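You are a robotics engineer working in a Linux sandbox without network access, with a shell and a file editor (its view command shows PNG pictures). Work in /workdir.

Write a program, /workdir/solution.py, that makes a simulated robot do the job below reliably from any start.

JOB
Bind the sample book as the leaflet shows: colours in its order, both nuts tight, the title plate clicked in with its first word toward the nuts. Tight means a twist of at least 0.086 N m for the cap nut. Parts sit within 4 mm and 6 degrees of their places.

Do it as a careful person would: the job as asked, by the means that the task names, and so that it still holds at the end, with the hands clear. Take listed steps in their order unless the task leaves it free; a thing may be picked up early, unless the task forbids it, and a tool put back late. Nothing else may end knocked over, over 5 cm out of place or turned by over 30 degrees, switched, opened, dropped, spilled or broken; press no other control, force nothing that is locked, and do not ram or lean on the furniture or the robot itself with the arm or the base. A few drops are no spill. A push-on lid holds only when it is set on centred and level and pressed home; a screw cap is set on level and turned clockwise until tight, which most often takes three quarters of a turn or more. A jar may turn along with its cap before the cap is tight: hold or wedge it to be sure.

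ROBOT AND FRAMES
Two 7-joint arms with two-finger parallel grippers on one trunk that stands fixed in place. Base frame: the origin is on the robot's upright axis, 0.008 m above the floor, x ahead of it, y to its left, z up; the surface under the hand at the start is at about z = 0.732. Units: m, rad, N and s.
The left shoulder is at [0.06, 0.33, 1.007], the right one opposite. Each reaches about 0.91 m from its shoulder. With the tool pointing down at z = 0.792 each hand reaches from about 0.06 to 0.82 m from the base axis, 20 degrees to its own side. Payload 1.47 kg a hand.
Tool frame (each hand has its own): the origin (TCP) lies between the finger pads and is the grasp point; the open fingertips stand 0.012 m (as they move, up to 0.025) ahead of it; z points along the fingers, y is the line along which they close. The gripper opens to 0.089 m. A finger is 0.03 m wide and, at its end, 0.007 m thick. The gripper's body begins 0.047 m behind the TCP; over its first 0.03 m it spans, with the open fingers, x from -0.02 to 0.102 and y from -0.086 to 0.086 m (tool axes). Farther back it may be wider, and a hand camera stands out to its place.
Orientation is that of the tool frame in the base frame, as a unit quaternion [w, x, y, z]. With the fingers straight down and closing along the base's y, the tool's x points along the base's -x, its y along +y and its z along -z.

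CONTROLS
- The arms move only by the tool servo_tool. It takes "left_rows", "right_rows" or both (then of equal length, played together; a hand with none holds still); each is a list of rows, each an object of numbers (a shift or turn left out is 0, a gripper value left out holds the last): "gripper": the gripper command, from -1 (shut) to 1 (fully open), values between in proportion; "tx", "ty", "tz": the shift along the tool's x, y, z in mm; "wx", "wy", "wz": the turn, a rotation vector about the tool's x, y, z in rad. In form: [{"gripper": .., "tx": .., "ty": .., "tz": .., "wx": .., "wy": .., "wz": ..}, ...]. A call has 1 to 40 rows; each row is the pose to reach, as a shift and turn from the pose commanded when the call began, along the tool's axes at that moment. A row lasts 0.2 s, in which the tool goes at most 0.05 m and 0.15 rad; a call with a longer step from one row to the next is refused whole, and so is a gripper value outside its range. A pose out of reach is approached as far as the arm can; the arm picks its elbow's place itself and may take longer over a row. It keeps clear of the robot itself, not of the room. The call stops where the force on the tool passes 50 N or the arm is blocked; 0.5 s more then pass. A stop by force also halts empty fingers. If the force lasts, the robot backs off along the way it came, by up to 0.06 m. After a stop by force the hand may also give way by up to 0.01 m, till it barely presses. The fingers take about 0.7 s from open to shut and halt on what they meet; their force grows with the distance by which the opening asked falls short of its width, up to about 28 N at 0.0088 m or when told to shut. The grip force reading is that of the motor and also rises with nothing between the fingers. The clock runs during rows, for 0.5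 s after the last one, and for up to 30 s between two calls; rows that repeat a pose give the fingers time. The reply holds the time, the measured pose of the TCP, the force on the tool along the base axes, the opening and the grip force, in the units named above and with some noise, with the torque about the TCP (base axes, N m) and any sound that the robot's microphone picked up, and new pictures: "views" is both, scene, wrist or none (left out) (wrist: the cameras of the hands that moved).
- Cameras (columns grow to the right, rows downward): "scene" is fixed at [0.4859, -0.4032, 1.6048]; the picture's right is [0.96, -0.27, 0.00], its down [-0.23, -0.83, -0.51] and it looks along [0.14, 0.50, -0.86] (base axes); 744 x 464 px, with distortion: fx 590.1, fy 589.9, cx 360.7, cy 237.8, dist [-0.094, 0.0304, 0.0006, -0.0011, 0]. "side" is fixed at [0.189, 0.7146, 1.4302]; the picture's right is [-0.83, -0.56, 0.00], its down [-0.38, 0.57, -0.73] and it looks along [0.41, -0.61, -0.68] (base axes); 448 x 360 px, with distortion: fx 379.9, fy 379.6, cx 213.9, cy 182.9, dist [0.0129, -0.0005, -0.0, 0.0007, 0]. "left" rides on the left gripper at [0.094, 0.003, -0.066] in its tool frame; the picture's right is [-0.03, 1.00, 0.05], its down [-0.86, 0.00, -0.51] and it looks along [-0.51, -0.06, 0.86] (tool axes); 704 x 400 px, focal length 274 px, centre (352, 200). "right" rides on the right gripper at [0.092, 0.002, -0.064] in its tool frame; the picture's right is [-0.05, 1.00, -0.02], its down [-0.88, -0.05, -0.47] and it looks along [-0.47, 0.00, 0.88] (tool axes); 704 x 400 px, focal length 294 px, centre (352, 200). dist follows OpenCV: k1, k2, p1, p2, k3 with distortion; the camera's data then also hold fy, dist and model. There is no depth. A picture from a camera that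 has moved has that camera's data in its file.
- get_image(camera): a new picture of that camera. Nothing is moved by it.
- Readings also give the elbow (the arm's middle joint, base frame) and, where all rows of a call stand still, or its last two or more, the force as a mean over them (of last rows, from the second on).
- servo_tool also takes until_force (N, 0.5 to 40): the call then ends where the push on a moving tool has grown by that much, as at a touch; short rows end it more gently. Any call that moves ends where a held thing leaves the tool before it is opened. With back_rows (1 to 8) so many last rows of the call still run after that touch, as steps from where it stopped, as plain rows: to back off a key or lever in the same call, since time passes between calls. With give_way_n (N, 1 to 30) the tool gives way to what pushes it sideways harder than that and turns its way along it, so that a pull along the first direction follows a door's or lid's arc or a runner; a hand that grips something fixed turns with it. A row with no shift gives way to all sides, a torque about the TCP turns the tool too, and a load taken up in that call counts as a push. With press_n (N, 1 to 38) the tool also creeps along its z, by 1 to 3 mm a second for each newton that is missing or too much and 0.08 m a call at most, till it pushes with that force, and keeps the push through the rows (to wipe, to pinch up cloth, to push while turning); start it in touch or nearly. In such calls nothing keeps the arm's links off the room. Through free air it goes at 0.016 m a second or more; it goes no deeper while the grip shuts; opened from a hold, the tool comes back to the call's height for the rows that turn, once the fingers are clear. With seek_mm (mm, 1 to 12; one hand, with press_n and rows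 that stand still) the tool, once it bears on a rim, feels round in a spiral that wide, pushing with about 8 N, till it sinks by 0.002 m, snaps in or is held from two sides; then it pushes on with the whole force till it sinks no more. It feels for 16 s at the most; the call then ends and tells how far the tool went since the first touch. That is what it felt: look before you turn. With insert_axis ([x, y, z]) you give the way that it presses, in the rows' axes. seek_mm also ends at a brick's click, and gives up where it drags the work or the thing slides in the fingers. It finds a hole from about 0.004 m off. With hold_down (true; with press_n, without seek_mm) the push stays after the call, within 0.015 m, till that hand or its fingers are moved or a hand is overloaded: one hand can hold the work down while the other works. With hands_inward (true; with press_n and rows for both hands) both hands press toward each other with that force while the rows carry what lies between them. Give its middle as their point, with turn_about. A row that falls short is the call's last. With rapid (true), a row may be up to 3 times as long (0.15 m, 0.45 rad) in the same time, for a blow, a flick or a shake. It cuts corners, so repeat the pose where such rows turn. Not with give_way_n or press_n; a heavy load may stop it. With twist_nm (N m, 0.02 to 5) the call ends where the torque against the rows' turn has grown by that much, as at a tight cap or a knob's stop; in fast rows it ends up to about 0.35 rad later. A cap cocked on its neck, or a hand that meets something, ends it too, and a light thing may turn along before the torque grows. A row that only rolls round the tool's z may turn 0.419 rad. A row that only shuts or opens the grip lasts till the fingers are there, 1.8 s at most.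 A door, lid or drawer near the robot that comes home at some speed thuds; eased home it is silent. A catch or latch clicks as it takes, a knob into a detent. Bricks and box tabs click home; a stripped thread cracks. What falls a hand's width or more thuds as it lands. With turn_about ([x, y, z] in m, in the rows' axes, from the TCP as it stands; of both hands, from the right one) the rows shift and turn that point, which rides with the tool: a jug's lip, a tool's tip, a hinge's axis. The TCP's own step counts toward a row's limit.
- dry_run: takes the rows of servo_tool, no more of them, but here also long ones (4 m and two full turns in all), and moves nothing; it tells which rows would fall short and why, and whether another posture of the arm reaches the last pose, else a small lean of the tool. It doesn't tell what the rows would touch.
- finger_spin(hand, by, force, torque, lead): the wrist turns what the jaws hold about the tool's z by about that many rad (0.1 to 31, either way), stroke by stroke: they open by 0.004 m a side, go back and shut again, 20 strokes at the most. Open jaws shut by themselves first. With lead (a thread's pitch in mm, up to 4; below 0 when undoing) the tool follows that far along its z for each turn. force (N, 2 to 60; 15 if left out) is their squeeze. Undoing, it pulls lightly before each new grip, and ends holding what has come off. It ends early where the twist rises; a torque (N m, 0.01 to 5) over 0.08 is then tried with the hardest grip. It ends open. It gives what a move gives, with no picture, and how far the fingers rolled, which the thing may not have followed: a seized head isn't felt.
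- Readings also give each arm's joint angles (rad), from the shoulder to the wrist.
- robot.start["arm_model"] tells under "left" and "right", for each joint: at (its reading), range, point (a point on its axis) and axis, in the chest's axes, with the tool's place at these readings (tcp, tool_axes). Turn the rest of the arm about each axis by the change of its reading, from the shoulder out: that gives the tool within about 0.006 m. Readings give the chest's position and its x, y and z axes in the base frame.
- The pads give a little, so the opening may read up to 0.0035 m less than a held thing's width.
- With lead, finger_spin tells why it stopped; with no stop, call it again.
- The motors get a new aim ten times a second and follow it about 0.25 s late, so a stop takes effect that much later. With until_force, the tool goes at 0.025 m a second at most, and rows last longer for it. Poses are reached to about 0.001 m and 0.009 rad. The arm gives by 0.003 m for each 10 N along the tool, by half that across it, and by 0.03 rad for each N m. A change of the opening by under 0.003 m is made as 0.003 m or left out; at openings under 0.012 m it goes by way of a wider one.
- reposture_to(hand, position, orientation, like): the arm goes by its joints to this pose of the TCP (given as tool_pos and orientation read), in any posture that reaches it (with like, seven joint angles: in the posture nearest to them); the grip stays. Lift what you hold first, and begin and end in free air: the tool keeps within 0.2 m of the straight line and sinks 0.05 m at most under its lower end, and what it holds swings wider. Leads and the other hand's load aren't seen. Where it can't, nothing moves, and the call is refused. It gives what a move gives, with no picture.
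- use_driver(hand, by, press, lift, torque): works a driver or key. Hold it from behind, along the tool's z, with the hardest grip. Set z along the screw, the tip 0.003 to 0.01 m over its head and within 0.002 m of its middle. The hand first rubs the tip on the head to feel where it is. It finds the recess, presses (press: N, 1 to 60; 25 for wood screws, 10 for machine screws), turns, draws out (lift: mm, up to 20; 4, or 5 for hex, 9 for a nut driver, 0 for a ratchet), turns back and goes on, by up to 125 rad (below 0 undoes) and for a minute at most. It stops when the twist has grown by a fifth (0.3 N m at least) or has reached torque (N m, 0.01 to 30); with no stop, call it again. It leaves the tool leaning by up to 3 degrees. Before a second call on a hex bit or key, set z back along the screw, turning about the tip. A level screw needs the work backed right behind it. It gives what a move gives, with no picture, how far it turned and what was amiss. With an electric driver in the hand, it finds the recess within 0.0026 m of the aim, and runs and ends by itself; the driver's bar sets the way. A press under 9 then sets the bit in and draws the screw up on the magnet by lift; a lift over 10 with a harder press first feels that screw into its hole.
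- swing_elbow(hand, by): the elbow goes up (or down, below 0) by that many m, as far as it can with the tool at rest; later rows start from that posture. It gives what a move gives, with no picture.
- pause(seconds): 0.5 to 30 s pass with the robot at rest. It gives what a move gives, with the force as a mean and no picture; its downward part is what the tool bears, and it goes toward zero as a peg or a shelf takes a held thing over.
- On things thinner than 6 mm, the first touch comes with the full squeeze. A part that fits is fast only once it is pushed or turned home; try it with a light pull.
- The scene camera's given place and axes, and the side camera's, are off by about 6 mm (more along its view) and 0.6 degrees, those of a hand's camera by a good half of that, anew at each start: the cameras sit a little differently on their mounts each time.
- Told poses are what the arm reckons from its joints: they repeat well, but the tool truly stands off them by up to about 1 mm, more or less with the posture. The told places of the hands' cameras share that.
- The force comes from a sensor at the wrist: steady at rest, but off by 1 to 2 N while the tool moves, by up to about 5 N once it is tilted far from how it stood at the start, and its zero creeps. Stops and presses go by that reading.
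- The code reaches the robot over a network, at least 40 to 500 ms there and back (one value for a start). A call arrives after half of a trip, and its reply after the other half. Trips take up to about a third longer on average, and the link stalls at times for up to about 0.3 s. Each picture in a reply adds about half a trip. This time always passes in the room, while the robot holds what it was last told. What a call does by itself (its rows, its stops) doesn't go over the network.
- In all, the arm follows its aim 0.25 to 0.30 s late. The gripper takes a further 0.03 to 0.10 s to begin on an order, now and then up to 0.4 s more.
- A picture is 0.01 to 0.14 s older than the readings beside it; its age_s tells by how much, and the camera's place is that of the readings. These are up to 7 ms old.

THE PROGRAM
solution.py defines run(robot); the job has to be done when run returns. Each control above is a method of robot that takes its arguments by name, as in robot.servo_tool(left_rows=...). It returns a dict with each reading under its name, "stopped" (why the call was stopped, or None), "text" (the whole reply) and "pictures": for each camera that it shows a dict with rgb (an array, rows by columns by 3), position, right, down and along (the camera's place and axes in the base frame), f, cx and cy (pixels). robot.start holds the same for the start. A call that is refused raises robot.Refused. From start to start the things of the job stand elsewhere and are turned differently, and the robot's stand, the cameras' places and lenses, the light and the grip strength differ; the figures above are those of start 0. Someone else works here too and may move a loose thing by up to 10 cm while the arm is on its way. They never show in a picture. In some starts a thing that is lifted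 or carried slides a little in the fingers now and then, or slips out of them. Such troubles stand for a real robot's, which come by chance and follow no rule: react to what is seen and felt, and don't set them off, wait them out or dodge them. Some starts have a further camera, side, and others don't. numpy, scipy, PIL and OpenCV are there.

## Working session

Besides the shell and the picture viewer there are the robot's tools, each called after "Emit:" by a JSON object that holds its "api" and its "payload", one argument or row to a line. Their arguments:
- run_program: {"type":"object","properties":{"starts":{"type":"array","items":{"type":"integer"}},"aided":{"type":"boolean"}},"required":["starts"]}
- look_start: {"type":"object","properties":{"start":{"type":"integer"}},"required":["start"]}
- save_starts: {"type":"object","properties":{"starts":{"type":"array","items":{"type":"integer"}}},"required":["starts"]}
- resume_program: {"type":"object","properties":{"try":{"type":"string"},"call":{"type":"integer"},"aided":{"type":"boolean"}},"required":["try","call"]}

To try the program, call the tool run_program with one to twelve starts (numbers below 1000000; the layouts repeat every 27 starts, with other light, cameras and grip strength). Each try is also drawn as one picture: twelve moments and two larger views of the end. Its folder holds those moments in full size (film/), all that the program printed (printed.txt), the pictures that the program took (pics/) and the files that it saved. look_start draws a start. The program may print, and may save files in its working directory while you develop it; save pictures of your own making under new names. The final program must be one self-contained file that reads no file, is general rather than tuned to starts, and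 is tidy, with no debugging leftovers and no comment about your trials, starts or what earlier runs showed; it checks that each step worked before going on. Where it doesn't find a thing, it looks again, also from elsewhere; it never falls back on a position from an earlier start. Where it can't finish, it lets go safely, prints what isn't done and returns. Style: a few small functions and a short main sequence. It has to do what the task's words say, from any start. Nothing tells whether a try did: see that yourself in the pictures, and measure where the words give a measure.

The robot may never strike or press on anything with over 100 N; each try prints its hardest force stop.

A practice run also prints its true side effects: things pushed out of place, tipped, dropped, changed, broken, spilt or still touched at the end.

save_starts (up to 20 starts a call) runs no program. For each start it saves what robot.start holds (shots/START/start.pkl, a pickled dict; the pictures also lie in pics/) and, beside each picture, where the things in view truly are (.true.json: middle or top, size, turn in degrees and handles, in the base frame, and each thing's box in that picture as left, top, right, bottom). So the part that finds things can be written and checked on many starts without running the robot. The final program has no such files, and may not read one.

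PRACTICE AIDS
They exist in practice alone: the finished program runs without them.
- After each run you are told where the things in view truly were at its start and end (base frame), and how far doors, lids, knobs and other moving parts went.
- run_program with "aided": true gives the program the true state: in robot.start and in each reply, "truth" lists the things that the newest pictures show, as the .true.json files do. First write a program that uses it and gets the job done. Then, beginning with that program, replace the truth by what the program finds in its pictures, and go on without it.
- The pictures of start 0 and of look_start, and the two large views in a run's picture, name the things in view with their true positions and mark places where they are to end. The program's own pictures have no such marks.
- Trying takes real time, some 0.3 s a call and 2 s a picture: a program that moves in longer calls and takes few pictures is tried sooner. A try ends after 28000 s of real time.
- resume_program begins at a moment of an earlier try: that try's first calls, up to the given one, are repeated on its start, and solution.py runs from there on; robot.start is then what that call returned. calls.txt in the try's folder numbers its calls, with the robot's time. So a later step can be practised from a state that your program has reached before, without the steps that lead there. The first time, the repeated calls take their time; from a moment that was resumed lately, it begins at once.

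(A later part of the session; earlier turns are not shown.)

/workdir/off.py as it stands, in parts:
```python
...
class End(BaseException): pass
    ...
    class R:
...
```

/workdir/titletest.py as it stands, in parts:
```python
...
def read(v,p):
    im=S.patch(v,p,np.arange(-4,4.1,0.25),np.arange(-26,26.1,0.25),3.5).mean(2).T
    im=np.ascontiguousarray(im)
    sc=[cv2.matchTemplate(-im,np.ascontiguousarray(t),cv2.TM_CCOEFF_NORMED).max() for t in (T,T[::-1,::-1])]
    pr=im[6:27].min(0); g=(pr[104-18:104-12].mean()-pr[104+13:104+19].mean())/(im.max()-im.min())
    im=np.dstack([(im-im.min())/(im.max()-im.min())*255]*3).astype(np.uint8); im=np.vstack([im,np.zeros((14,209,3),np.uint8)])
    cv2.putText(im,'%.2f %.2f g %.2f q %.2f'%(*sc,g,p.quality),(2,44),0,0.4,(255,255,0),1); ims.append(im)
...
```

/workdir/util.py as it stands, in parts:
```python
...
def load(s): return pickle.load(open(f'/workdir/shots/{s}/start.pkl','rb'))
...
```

```bash
cd /workdir && cat src/f_nuts.py src/g_main.py; cat build.sh ed.py
```

```text
# ---------------------------------------------------------------- nuts

def nut_grips(arm, nut):
    """The middle of a nut, turned several ways: first so that the fingers have room and can tip it toward standing."""
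    view = close_up(arm, nut, 0.0)

    def cost(pose):
        crowding = max(clutter(view, pose, (-0.017, 0.017), ys) for ys in ((-0.021, -0.011), (0.011, 0.021)))
        return 3 * crowding + norm(pose[:3, 0] + nut.pose[:3, 2]) + 0.01 * abs(arm.wrist(pose) - 1)

    poses = [frame(*nut.middle, yaw) for yaw in np.radians(np.arange(0, 360, 10))]
    first = min((pose for pose in poses if -2.6 < arm.wrist(pose) < 2.9), key=cost)
    return [first] + [handy(arm, first @ frame(yaw=turn)) for turn in (0.6, -0.6, -1.2, 1.2)]


def tip_over(arm, nut):
    """Takes a nut, and sets it down on bare table turned nearly a quarter about the fingers' closing line."""
    spot, tips = bare_place(arm, 0.42, -0.2) @ frame(yaw=0.7), frame(-0.007, 0, -0.004)
    grasp(arm, nut, *[grip @ frame(pitch=-0.15) @ tips for grip in nut_grips(arm, nut)])
    arm.move(arm.clear(), arm.clear(spot))
    set_down(arm, spot @ frame(z=0.008, pitch=1.1) @ tips @ frame(z=fingertip(grip_width(nut))))
    arm.loose = [replace(nut, pose=spot)]


def fetch_nut(bench, arm):
    """Takes a nut, open end down; one that lies otherwise is stood up first."""
    for _ in range(6):
        nut = find(bench, arm, "nut")
        if nut.pose[2, 2] > 0.7:
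            grasp(arm, nut, *[raised(grip, -0.004) for grip in nut_grips(arm, nut)])
            arm.held.pose = frame(*arm.held.pose[:3, 3])
            return
        tip_over(arm, nut)
    raise Trouble("a nut will not stand")


def hold_book(bench):
    """Bears down on the book's free end with the left hand, which leans away from the posts."""
    arm, book = bench.left, bench.book
    spot = book.top @ frame(106 * book.unit, 0, 0.003, QUARTER, 0, 0.95) @ frame(z=fingertip(0.0))
    arm.move(arm.clear(), arm.clear(spot), opening=0.0)
    arm.move(raised(spot, 0.02))
    if arm.feel(raised(spot, -0.01), 2.0) < 0.002:
        raise Trouble("the left hand did not come down on the book")
    arm.move(raised(arm.aim, -0.0025))
    rep(arm, 'hold')


def on_post(book, y, z):
    """A place on a post, turned so that the wrist has most of its clockwise travel before it."""
    return frame(*apply(book.pose, np.multiply((0, y, z), book.unit)), -1.0)


def spin(arm, angle):
    """Turns the nut between the fingers on, by this angle at most; tells whether it is tight."""
    lead = float(np.copysign(THREAD_PITCH, angle))
    arm.reply = arm.robot.finger_spin(hand=arm.side, by=angle, lead=lead, torque=TIGHT)
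    arm.aim = arm.pose
    rep(arm, 'spin %s' % arm.reply['fingers rolled'])
    return "torque asked" in (arm.reply["stopped"] or "")


def start_nut(arm, tip):
    """Sets the nut on a post's tip and gives it a good half turn; if that doesn't catch, it is turned back."""
    line_up(arm, raised(tip, 0.003))
    slip_on(arm, 0.005)
    arm.feel(raised(arm.aim, -0.005), 2.0)
    rep(arm, 'on')
    arm.servo([arm.aim @ frame(yaw=-0.2 * k) for k in range(1, 19)], press_n=3.0)
    arm.aim = arm.pose
    print('  sunk', (tip - arm.pose @ arm.held.pose)[:3, 3], file=DBG)
    if not (arm.gripping and 0.002 < (tip - arm.pose @ arm.held.pose)[2, 3] < 0.008):
        arm.servo([arm.aim @ frame(z=k * MM / 10, yaw=0.2 * k) for k in range(1, 24)])
        raise Trouble("the nut did not start on its post")


def screw_on(bench, arm):
    """Fetches a nut by the shortest way, starts it on the next post and runs it down."""
    view_book(bench, arm)
    fetch_nut(bench, arm)
    glance_at_book(bench, arm)
    hold_book(bench)
    check_hold(arm, glance_at_book(bench, arm))
    start_nut(arm, on_post(bench.book, POSTS[bench.book.nuts], POST_TOP))
    if spin(arm, 8.0):
        spin(arm, -arm.reply["fingers rolled"] - 8)
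        raise Trouble("the nut jammed on its thread")
    arm.held = None
    bench.book.nuts += 1
    any(spin(arm, 25.0) for _ in range(4))


def tighten(bench, arm):
    """Goes over the nuts in turn till neither yields any more: each eases as the other is drawn up."""
    view_book(bench, arm)
    hold_book(bench)
    firm = 0
    for y in POSTS * 3:
        view_book(bench, arm)
        grip = raised(on_post(bench.book, y, bench.book.height + 3.5), fingertip(0.015))
        arm.move(arm.clear(grip), opening=0.024)
        arm.settle(raised(grip, 0.012))
        if arm.feel(raised(arm.aim, -0.012), 3.0, 0.003) > 0.004:
            raise Trouble("the fingers did not get round the nut")
        firm = firm + 1 if spin(arm, 25.0) and arm.reply["fingers rolled"] < 0.3 else 0
        if firm == 2:
            return
    raise Trouble("the nuts do not stay tight")


# ---------------------------------------------------------------- title plate

def view_title(bench, arm):
    return views_from_both_sides(arm, bench.book.pose @ frame(0.045, yaw=np.pi))


def title_seat(book, views):
    """The title plate's place: the floor of its frame on the front cover, which the tight nuts cant a little."""
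    level = book.pose @ frame(*np.multiply((FRAME_MIDDLE, 0, book.height - SLABS["brass strip"][3]), book.unit))
    poses = [level @ frame(z=0.06 * cant, pitch=-cant) for cant in (0, 0.025, 0.05, 0.075)]
    seat = best(fit(views, Part("title frame", pose, book.unit), (MM, MM, MM, 0.02, 0.02, 0.005), 2) for pose in poses)
    print('  seat', np.round(coordinates(inv(level) @ seat.pose) * 1000, 1), round(seat.quality, 2), file=DBG)
    return seat.pose if seat.quality > 0.9 else poses[2]


def title_on_book(views, seat, unit):
    """The title plate if it lies on the front cover, else None."""
    guesses = [seat @ frame(x * MM, 0, TITLE_UNPRESSED) for x in (-3, 0, 3)]
    for view in views:
        for plate in title_plates(view, seat[2, 3], unit):
            place = frame(*view.point(view.pixels(plate.middle), guesses[1][2, 3]), coordinates(plate.pose)[3])
            x, y, _, yaw, _, _ = coordinates(inv(seat) @ place)
            guesses += [seat @ frame(x, y, TITLE_UNPRESSED, yaw)] * bool(abs(x) < 0.05 and abs(y) < 0.025)
    plates = [fit(views, Part("title plate", pose, unit), (2 * MM, MM, MM, 0.03, 0.02, 0.02)) for pose in guesses]
    plates = [turned for plate in plates if plate.quality > 0.7 for turned in reading_along_x(views[0], plate)]
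    return best(plates) if plates else None


def lay_title(bench, arm):
    """Lays the title plate on its frame, first word toward the nuts; gives its place there."""
    view_book(bench, arm)
    views = view_title(bench, arm)
    book, seat = bench.book, title_seat(bench.book, views)
    pinch(arm, title_on_book(views, seat, bench.unit) or find_level(bench, arm, "title plate"), depth=0.002)
    check_hold(arm, glance_at_book(bench, arm))
    seat = bench.book.pose @ inv(book.pose) @ seat
    line_up(arm, seat @ frame(z=0.008))
    arm.feel(raised(arm.aim, -0.008), 2.0, MM)
    release(arm)
    return seat


def press_title(arm, plate, seat, force):
    """Slides the plate over its seat with the fingertips, and presses it down; tells whether it snapped."""
    x, y, _, yaw, _, _ = coordinates(inv(seat) @ plate.pose)
    middle = handy(arm, seat) @ frame(z=TITLE_UNPRESSED + plate.height * plate.unit + fingertip(0.0))
    touch = seat @ frame(x, y, 0, yaw) @ inv(seat) @ middle
    arm.move(arm.clear(touch), opening=0.0)
    arm.move(touch @ frame(z=0.008))
    arm.feel(touch @ frame(z=-0.015), 2.5, MM)
    arm.move(arm.aim @ inv(touch) @ middle)
    arm.feel(arm.aim @ frame(z=-0.025), force, MM)
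    rep(arm, 'press %s' % arm.reply.get('heard'))
    snapped = "snap" in arm.reply.get("heard", "")
    arm.move(middle @ frame(z=0.02), arm.clear())
    return snapped


def click_in_title(bench, arm):
    seat = lay_title(bench, arm)
    for force in (28.0, 35.0, 40.0):
        plate = title_on_book(view_title(bench, arm), seat, bench.unit)
        if not plate:
            raise Trouble("the title plate is not on the book")
        x, y, _, yaw, _, _ = coordinates(inv(seat) @ plate.pose)
        print('  laid', np.round(coordinates(inv(seat) @ plate.pose) * 1000, 1), round(plate.quality, 2), file=DBG)
        if np.hypot(x, y) > 0.006 or abs(yaw) > 0.1:
            raise Trouble("the title plate lies askew")
        if press_title(arm, plate, seat, force):
            plate = title_on_book(view_title(bench, arm), seat, bench.unit); print('  laid', plate and np.round(coordinates(inv(seat) @ plate.pose) * 1000, 1), plate and round(plate.quality, 2), file=DBG)
            return
    raise Trouble("the title plate did not snap in")


# ---------------------------------------------------------------- the job

def study_leaflet(bench, arm):
    bench.right.reposture(frame(0.58, -0.3, 0.97, -QUARTER), ELBOW_UP)
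    bench.printed = read_leaflet(arm)


def lay_out_back_cover(bench, arm):
    bench.book = bring_back_cover(arm, calibrate(arm, find_back_cover(arm)))
    bench.unit, bench.right.table = bench.book.unit, arm.table


def gather_leaves(bench, arm):
    take_stock(bench, arm, ["leaf"] * LEAF_COUNT + ["front cover"])
    bench.cloths = match_colours(bench.printed, arm.loose)
    pull_board(arm)


def gather_spacers(bench, arm):
    bench.book = calibrate(arm, bench.book)
    take_stock(bench, arm, ["spacer"] * LEAF_COUNT + ["brass strip"])
    pull_board(arm)


def withdraw(arm):
    """Puts back whatever the hand still holds, and takes it clear."""
    for _ in range(3):
        try:
            if arm.held and arm.gripping:
                set_down(arm, arm.source)
            arm.held = None
            return rest(arm)
        except (Trouble, arm.robot.Refused) as trouble:
            print(f"withdrawing: {trouble}")


def attempt(bench, name, step, arm, *details):
    """Tries a step a few times; tells whether it worked."""
    for turn in range(4):
        bench.retrying = turn > 0
        print('==', name, arm.reply['time_s'], len(arm.robot.log), file=DBG)
        try:
            step(bench, arm, *details)
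            return True
        except (Trouble, arm.robot.Refused) as trouble:
            print(f"{name}: {trouble}")
            print(f"!! {name}: {trouble}", len(arm.robot.log), file=DBG)
        finally:
            withdraw(bench.right)
            withdraw(bench.left)
    return False


def plan(left, right):
    steps = [("reading the leaflet", study_leaflet, left),
             ("back cover", lay_out_back_cover, left),
             ("finding the leaves", gather_leaves, left),
             ("finding the spacers", gather_spacers, right)]
    for number in range(LEAF_COUNT):
        steps += [(f"leaf {number + 1}", add_layer, left, "leaf", number),
                  (f"spacer {number + 1}", add_layer, right, "spacer")]
    return steps + [("front cover", add_layer, left, "front cover"),
                    ("brass strip", add_layer, right, "brass strip"),
                    ("pushing back the leaves' board", return_board, left),
                    ("pushing back the spacers' board", return_board, right),
                    ("first nut", screw_on, right),
                    ("second nut", screw_on, right),
                    ("tightening the nuts", tighten, right),
                    ("title plate", click_in_title, right)]


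def run(robot):
    bench = Bench(Arm(robot, "left"), Arm(robot, "right"))
    steps = plan(bench.left, bench.right)
    while steps and attempt(bench, *steps[0]):
        steps.pop(0)
    undone = [name for name, step, *details in steps
              if not (step is return_board and attempt(bench, name, step, *details))]
    print("Not done: " + ", ".join(undone) if undone else "The book is bound.")
#!/bin/bash
# build.sh            : the final file
# build.sh dev [hook] : with logging; the hook acts in aided runs only
cd /workdir
if [ "$1" = dev ]; then cat src/*.py $2 devtail.py > solution.py
else cat src/*.py | grep -vE 'file=DBG|^\s*rep\(' > solution.py; fi
python -c "import ast;ast.parse(open('solution.py').read())"; wc -l solution.py
def sub(f,a,b):
    f='/workdir/src/'+f; s=open(f).read(); assert s.count(a)==1,(f,s.count(a),a[:60]); open(f,'w').write(s.replace(a,b))
def func(f,name,new):
    """replaces a top-level function"""
    import re
    f='/workdir/src/'+f; s=open(f).read(); m=re.search(r'^def '+name+r'\(.*?(?=^\S|\Z)',s,re.S|re.M); assert m,name
    tail=m.group(0)[len(m.group(0).rstrip()):]
    open(f,'w').write(s[:m.start()]+(new.strip()+tail if new.strip() else '')+s[m.end():])
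```

```bash
cd /workdir && ./build.sh && cat ln3.py; cat devtail.py; cat t5.py; ls; ls shots | tr '\n' ' '
```

```text
1381 solution.py
from ln2 import *
S.nut_edges=make(sys.argv[1]); G=[];N=[];ims=[]
att=[(y,t) for t in (1.57,1.0) for y in np.radians(np.arange(0,360,10))]
for (n,V,g,u),tr in zip(D,TR):
    A=V[0].arm
    def ins(g):
        M=[V[0].point(V[0].pixels(g.middle),A.table+h) for h in (0.007,0.015)]; p=S.nut_at(V,M,u,att); return S.best([p,S.fit(V,p,(.001,.001,.001,0,0,0),reach=1.5)])
    if tr not in(None,'h'):
        p=ins(g); G.append((int(p.quality*100),int(np.degrees(S.wrapped(np.arctan2(p.pose[1,2],p.pose[0,2])-np.radians(tr)))),int(p.pose[2,2]>0.3),int((p.middle[2]-A.table)*1000)))
    for c in [S.nut_at(V[:1],[r[:3,3]],u,S.STANDING) for r in S.rings(V[0],A.table+0.012,7.5*u,10)]:
        if 0.4<c.quality<0.85 and 0.015*(tr is not None)<=np.linalg.norm(c.middle-g.middle)<0.09:
            p=ins(c); N.append((int(p.quality*100),int(c.quality*100)))
print(sys.argv[1],G,len(N),sorted(N)[::-1][:14])

import pickle, traceback, io
DBG=io.StringIO(); np.set_printoptions(suppress=True,linewidth=200)
def rep(a,t=''): print(t,np.round(coordinates(a.pose)*1000,1).tolist(),a.reply[a.side+'_force'],a.reply[a.side+'_wrist_torque'][2],a.opening,a.reply[a.side+'_finger_force'],(a.reply['stopped'] or '')[:170],file=DBG)
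class Rec:
    def __init__(s,r): s._r=r; s.start=r.start; s.Refused=r.Refused; s.log=[('start',{},s.slim(r.start))]
    def slim(s,o): return {k:({c:{a:b for a,b in p.items() if a!='rgb'} for c,p in v.items()} if k=='pictures' else v) for k,v in o.items()}
    def __getattr__(s,n):
        def f(**k):
            try: o=getattr(s._r,n)(**k)
            except s._r.Refused as e: s.log.append((n,k,{'refused':str(e)})); raise
            s.log.append((n,k,s.slim(o))); return o
        return f
_run=run
def run(robot):
    r=Rec(robot)
    try: _run(r)
    except Exception as e: print(repr(e)[:200],[(f.name,f.lineno) for f in traceback.extract_tb(e.__traceback__)][1:])
    finally: open('dbg.txt','w').write(DBG.getvalue()); pickle.dump(r.log,open('log.pkl','wb'))

_run0=run
def run(robot):
    if 'truth' not in robot.start: return _run0(robot)
    import random
    rnd=random.Random(int(robot.start['pictures']['left']['rgb'].sum())+SEED)
    G=globals(); _grasp=G['grasp']; _servo=Arm.servo; _attempt=G['attempt']; _plan=G['plan']; st={'rows':None,'fresh':False}
    def grasp(arm,part,*a,**k):
        _grasp(arm,part,*a,**k)
        if st['fresh'] and part.pose[2,2]>0.7: st['rows']=rnd.randint(*((5,16) if arm.side=='right' and part.kind!='nut' else ROWS)); st['fresh']=False
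    def attempt(*a): st['fresh']=a[1] in KINDS; st['rows']=None; return _attempt(*a)
    def servo(arm,poses,opening=None,*a,**k):
        if st['rows'] is not None and arm.held:
            if st['rows']>=len(poses): st['rows']-=len(poses)
            else:
                n=st['rows']; st['rows']=None; r=arm.robot
                class P:
                    def servo_tool(s,**kk):
                        kk[arm.side+'_rows'][min(n,39)]['gripper']=float(2*(grip_width(arm.held)+0.004)/FULL_OPENING-1); return r.servo_tool(**kk)
                arm.robot=P(); _servo(arm,poses[:min(n+4,40)],None,0,**k); arm.robot=r
                p=arm.aim; _servo(arm,[p]*5); T=r.get_image(camera='scene')['truth']+r.get_image(camera=arm.side)['truth']
                near={(t['name'][:9],*np.round(t['centre'],3).tolist(),round(t['yaw'])) for t in T if 'centre' in t and t['centre'][0]<0.5 and arm.held.kind.split()[-1] in t['name']}
                print('DROP',arm.held.kind,n,np.round(coordinates(p)[:4],3),sorted(near),len(r.log),file=DBG)
                raise Trouble('dropped')
        return _servo(arm,poses,opening,*a,**k)
    G['grasp']=grasp; G['attempt']=attempt; Arm.servo=servo; G['plan']=lambda l,r:_plan(l,r)[:STEPS]
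    _run0(robot)
SEED=0; KINDS=('leaf 1','leaf 6','front cover','brass strip','second nut','title plate'); ROWS=(10,24); STEPS=99
ba.py
bak
bias.py
boards.py
bq.py
build.sh
c.sh
c0.npy
cache.py
calls.py
d.sh
dev0.py
devtail.py
dims.py
drift.py
dt.py
dv.py
ed.py
endpic.py
fb.py
fd.py
fd2.py
fd3.py
fd4.py
fj.py
fq.py
hb.py
hq.py
hv.py
hv2.py
iq.py
jl.py
lastpics.py
lefts.py
ln.py
ln2.py
ln3.py
ng.py
nq.py
nutdim.py
nutt2.py
nuttest.py
nv.py
off.py
over.py
pics
pl.py
pq.py
pv.py
reach.py
restore.py
runs
shots
slips.py
solution.py
src
start0
state.py
sv.py
t1.py
t2.py
t3.py
t4.py
t5.py
tc.py
td.py
td2.py
te.py
te2.py
titletest.py
tl.py
tq.py
trace.py
tt.py
tv.py
util.py
v
vis.py
0 1 10 11 12 13 14 15 16 17 18 19 2 20 21 22 23 24 25 26 27 28 29 3 30 31 32 33 34 35 36 37 38 39 4 5 6 7 8 9 
```

```bash
cd /workdir && cat ln2.py; cat drift.py; cat d.sh; python - <<'E'
import json,glob,numpy as np
for s in range(27):
    T={}
    for f in glob.glob(f'shots/{s}/**/*.true.json',recursive=True):
        d=json.load(open(f)); d=d if isinstance(d,list) else d.get('things',d)
        for t in d: T[t['name']]=t
    P=[t for n,t in T.items() if 'title' in n and 'centre' in t]; N=[t for n,t in T.items() if 'nut' in n and 'centre' in t]
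    if s==0: print(P,N)
    for p in P[:1]:
        a=np.radians(p['yaw']); R=np.array([[np.cos(a),np.sin(a)],[-np.sin(a),np.cos(a)]])
        print(s,[np.round(R@(np.array(n['centre'][:2])-p['centre'][:2])*1000).tolist() for n in N],end='; ')
E
```

```text
from fd import *
D=pickle.load(open('/tmp/lying.pkl','rb'))
TR=[None,None,180,180,None,180,None,-63,-63,-40,-40,-35,-35,-45,-45,-50,'h',135,85,-90,-90,'h',135,180,195,180]
arc,line,flanks,norm=S.arc,S.line,S.flanks,S.norm; R,C,SH,T=S.NUT_RADIUS,S.NUT_COLLAR,S.NUT_SHOULDER,S.NUT_TOP
old=S.nut_edges
def make(kind):
    def f(eye,upright):
        if abs(upright)>0.7 or kind=='old': return old(eye,upright)
        t=np.arctan2(eye[1],eye[0]); slope=(eye[2]-T/2)/norm(eye[:2])
        streaks=lambda r,a,b,span:np.vstack([line((x,y,a),(x,y,b)) for x,y in arc(0,0,0,r,t,span)[::2,:2]])
        F=[arc(0,0,0,C,t,2.0),arc(0,0,SH,R,t,2.0),arc(0,0,T,R,t,2.4 if 'w' in kind else 2.0),flanks(eye,0,R,SH+1,T-2),streaks(R,5,12,1.4)]
        if 's' in kind: F[-1:]=[streaks(R,4.8,8,1.4),streaks(R,9,12.2,1.4)]
        if 'c' in kind: F.append(flanks(eye,0,C,0,SH-0.8))
        if 'k' in kind: F.append(streaks(C,0.8,2.4,2.2))
        if slope>0.4: F.append(arc(0,0,T,R,t+np.pi,2.0))
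        if slope<-0.4: F+=[arc(0,0,0,S.POST_RADIUS)]
        if 'f' in kind and slope<-0.15: F+=[arc(0,0,0,C,t+np.pi,2.0)]
        return F
    return f
con=S.contrast
def run(kind,scale):
    S.nut_edges=make(kind); S.contrast=lambda *a:con(*a)/scale; row=[]; good=[];marg=[];neg=[]
    for (n,V,g,u),tr in zip(D,TR):
        if tr=='h': continue
        M=[V[0].point(V[0].pixels(g.middle),V[0].arm.table+h) for h in ((0.007,0.015) if tr is None else (0.007,))]
        def sc(ys): return max(float(S.nut_at(V,M,u,[(np.radians(y),t)]).quality) for y in ys for t in (1.57,1.0))
        if tr is None: neg.append(sc(range(0,360,30))); continue
        a,b=sc([tr-10,tr,tr+10]),sc([tr+170,tr+180,tr+190]); good.append(a); marg.append(a-b)
    print(kind,scale,'min good %.2f neg %.2f'%(min(good),max(neg)),'margins',np.round(np.array(marg)*100).astype(int).tolist(),flush=True)
if __name__=='__main__':
    for a in sys.argv[1:]: k,s=a.split(':'); run(k,float(s))
from off import *
import os,re
np.set_printoptions(suppress=True,linewidth=200,precision=1)
num=lambda s:np.array(s.split(),float)
for d in sorted(sum([glob.glob(f'runs/{int(r):03d}_*') for r in sys.argv[1:]],[])):
    if not os.path.exists(d+'/dbg.txt'): continue
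    B=[]
    for b in open(d+'/dbg.txt').read().split('== ')[1:]:
        k=b.split()[0]
        if k in('leaf','spacer') and 'thread' in b and '!!' not in b:
            bs=[num(x) for x in re.findall(r'book \d \[(.*?)\]',b)]; hs=[num(x) for x in re.findall(r'held \[(.*?)\]',b)]; g=num(re.findall(r'grasp \[(.*?)\]',b)[-1])
            B.append((k,bs[0],bs[-1],g,hs))
    if len(B)<4: continue
    s=d[5:].ljust(13)
    for k in('leaf','spacer'):
        K=[b for b in B if b[0]==k]
        s+=' %s shift %s held-grasp %s in-over %s|'%(k[0],np.median([(b[2]-b[1])[[0,1,3]] for b in K],0),np.median([(b[4][-2]-b[3])[[0,2]] for b in K],0),np.median([(b[4][-1]-b[4][-2])[[0,2]] for b in K],0))
    K=[b[1] for b in B if b[0]=='leaf']
    print(re.sub(' +',' ',s+' cycle '+str(np.median(np.diff(K,axis=0),0)[[0,1,3]])))
#!/bin/bash
# d.sh [dir] [pattern]
d=${1:-$(ls -d runs/* | tail -1)}; [ -d "$d" ] || d=$(ls -d runs/*_start$1 | tail -1)
grep -E "${2:-.}" $d/dbg.txt | grep -v settle | sed 's/stopped in row.*/STOP/; s/the twist at the wrist rose to the torque asked for/TIGHT/; s/np.float32//g' | tr -s ' ' | cut -c1-${3:-200}
[] []
```

```bash
cd /workdir && ls shots/14 pics | head -20; python - <<'E'
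import json,glob,numpy as np
f=glob.glob('shots/14/**/*true*',recursive=True)+glob.glob('pics/*true*'); print(f[:5]); print(open(f[0]).read()[:600])
E
```

```text
pics:

shots/14:
pics
start.pkl
['shots/14/pics/000_side.true.json', 'shots/14/pics/000_scene.true.json', 'shots/14/pics/000_right.true.json', 'shots/14/pics/000_left.true.json']
{"time_s": 0.0, "things": [{"name": "back cover", "centre": [0.664, -0.025, 0.765], "size": [0.128, 0.054, 0.053], "yaw": 9.0, "tilt": 0, "foot_top_z": [0.738, 0.791], "box": [202, 177, 239, 196]}, {"name": "green sample leaf", "centre": [0.666, 0.166, 0.758], "size": [0.126, 0.052, 0.005], "yaw": 80.0, "tilt": 0, "foot_top_z": [0.756, 0.761], "box": [186, 205, 218, 231]}, {"name": "spacer", "centre": [0.736, -0.325, 0.758], "size": [0.021, 0.052, 0.003], "yaw": -78.0, "tilt": 0, "foot_top_z": [0.757, 0.76], "box": [219, 142, 232, 146]}, {"name": "red sample leaf", "centre": [0.766, 0.316, 0.7
```

```bash
cd /workdir && python - <<'E'
import json,glob,numpy as np
for s in range(27):
    T={}
    for f in glob.glob(f'shots/{s}/pics/*.true.json'):
        for t in json.load(open(f))['things']:
            if 'centre' in t: T[t['name'],tuple(t['centre'])]=t
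    P=[t for (n,_),t in T.items() if 'title' in n]; N=[t for (n,_),t in T.items() if 'nut' in n]
    if s==0: print({n for n,_ in T})
    for p in P[:1]:
        a=np.radians(p['yaw']); R=np.array([[np.cos(a),np.sin(a)],[-np.sin(a),np.cos(a)]])
        print(s,[np.round(R@(np.array(n['centre'][:2])-p['centre'][:2])*1000).astype(int).tolist() for n in N],end='; ')
E
```

```text
{'back cover', 'spacer', 'orange sample leaf', 'green sample leaf', 'black sample leaf', 'red sample leaf', 'purple sample leaf', 'yellow sample leaf', 'blue sample leaf', 'front cover'}
```

```bash
cd /workdir && python - <<'E'
import glob,re,numpy as np,os
seen={}
for d in sorted(glob.glob('runs/*')):
    if not os.path.exists(d+'/dbg.txt'): continue
    t=open(d+'/dbg.txt').read()
    P=re.findall(r'found title plate None \[(.*?)\] (\S+)',t); N=re.findall(r'found nut None \[(.*?)\]',t)
    m=re.search(r'start(\d+)',d)
    if not P or not N or not m: continue
    p=np.array(P[0][0].split(),float); a=np.radians(float(P[0][1])); R=np.array([[np.cos(a),np.sin(a)],[-np.sin(a),np.cos(a)]])
    seen[int(m.group(1))]=[np.round(R@(np.array(n.split(),float)[:2]-p[:2])*1000).astype(int).tolist() for n in N]
for s in sorted(seen,key=lambda s:s%27):
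    g=[int(max(abs(x)-30,abs(y)-11.6)) for x,y in seen[s]]
    print(s%27,min(g),seen[s][int(np.argmin(g))],end='; ')
E
./d.sh $(ls -d runs/051*203) 'nut|title' | head -30
```

```text
1 42 [72, 23]; 2 55 [58, 67]; 2 43 [73, -18]; 3 55 [77, -67]; 3 31 [-59, -43]; 4 58 [88, -21]; 4 59 [89, -21]; 6 64 [92, -76]; 6 55 [85, 15]; 7 92 [-122, 27]; 8 58 [88, 11]; 10 51 [81, -37]; 11 49 [-5, -61]; 12 32 [62, -1]; 13 65 [-95, -21]; 13 63 [-93, -20]; 14 7 [37, -17]; 15 32 [62, 43]; 16 58 [-88, -38]; 17 27 [57, -6]; 18 91 [-121, 70]; 18 91 [-121, 70]; 19 53 [-83, 20]; 20 64 [-94, 4]; 21 21 [-51, -4]; 22 98 [128, 30]; 23 50 [-49, 62]; 24 49 [40, -61]; 24 49 [36, -61]; 25 69 [99, 10]; == first nut 1056.2 572
 nut 1 [ 0.5934 -0.159 0.015 ] [ 0. 0. -1.] 0.38
 nut 1 [ 0.5971 -0.1567 0.0146] [0. 0. 1.] 0.98
found nut None [ 0.5971 -0.1567 0.7536] 0.0 0.98
== second nut 1297.3 613
 nut 1 [ 0.5519 -0.3217 0.015 ] [ 0. 0. -1.] 0.25
 nut 1 [ 0.5552 -0.3181 0.015 ] [0. 0. 1.] 0.97
found nut None [ 0.5552 -0.3181 0.754 ] 0.0 0.97
== tightening the nuts 1513.4 650
== title plate 1638.0 696
found title plate None [ 0.5791 -0.2856 0.7411] -101.2 0.87
!! title plate: the fingers met something beside the title plate 735
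== title plate 1720.4 736
found title plate None [ 0.5831 -0.286 0.7408] -100.4 0.89
!! title plate: the fingers met something beside the title plate 775
== title plate 1799.8 776
found title plate None [ 0.5874 -0.285 0.7432] -100.2 0.88
!! title plate: the right arm fell short (STOP
== title plate 1853.3 804
found title plate None [ 0.5948 -0.2808 0.7483] -100.4 0.98
!! title plate: the fingers met something beside the title plate 831
```

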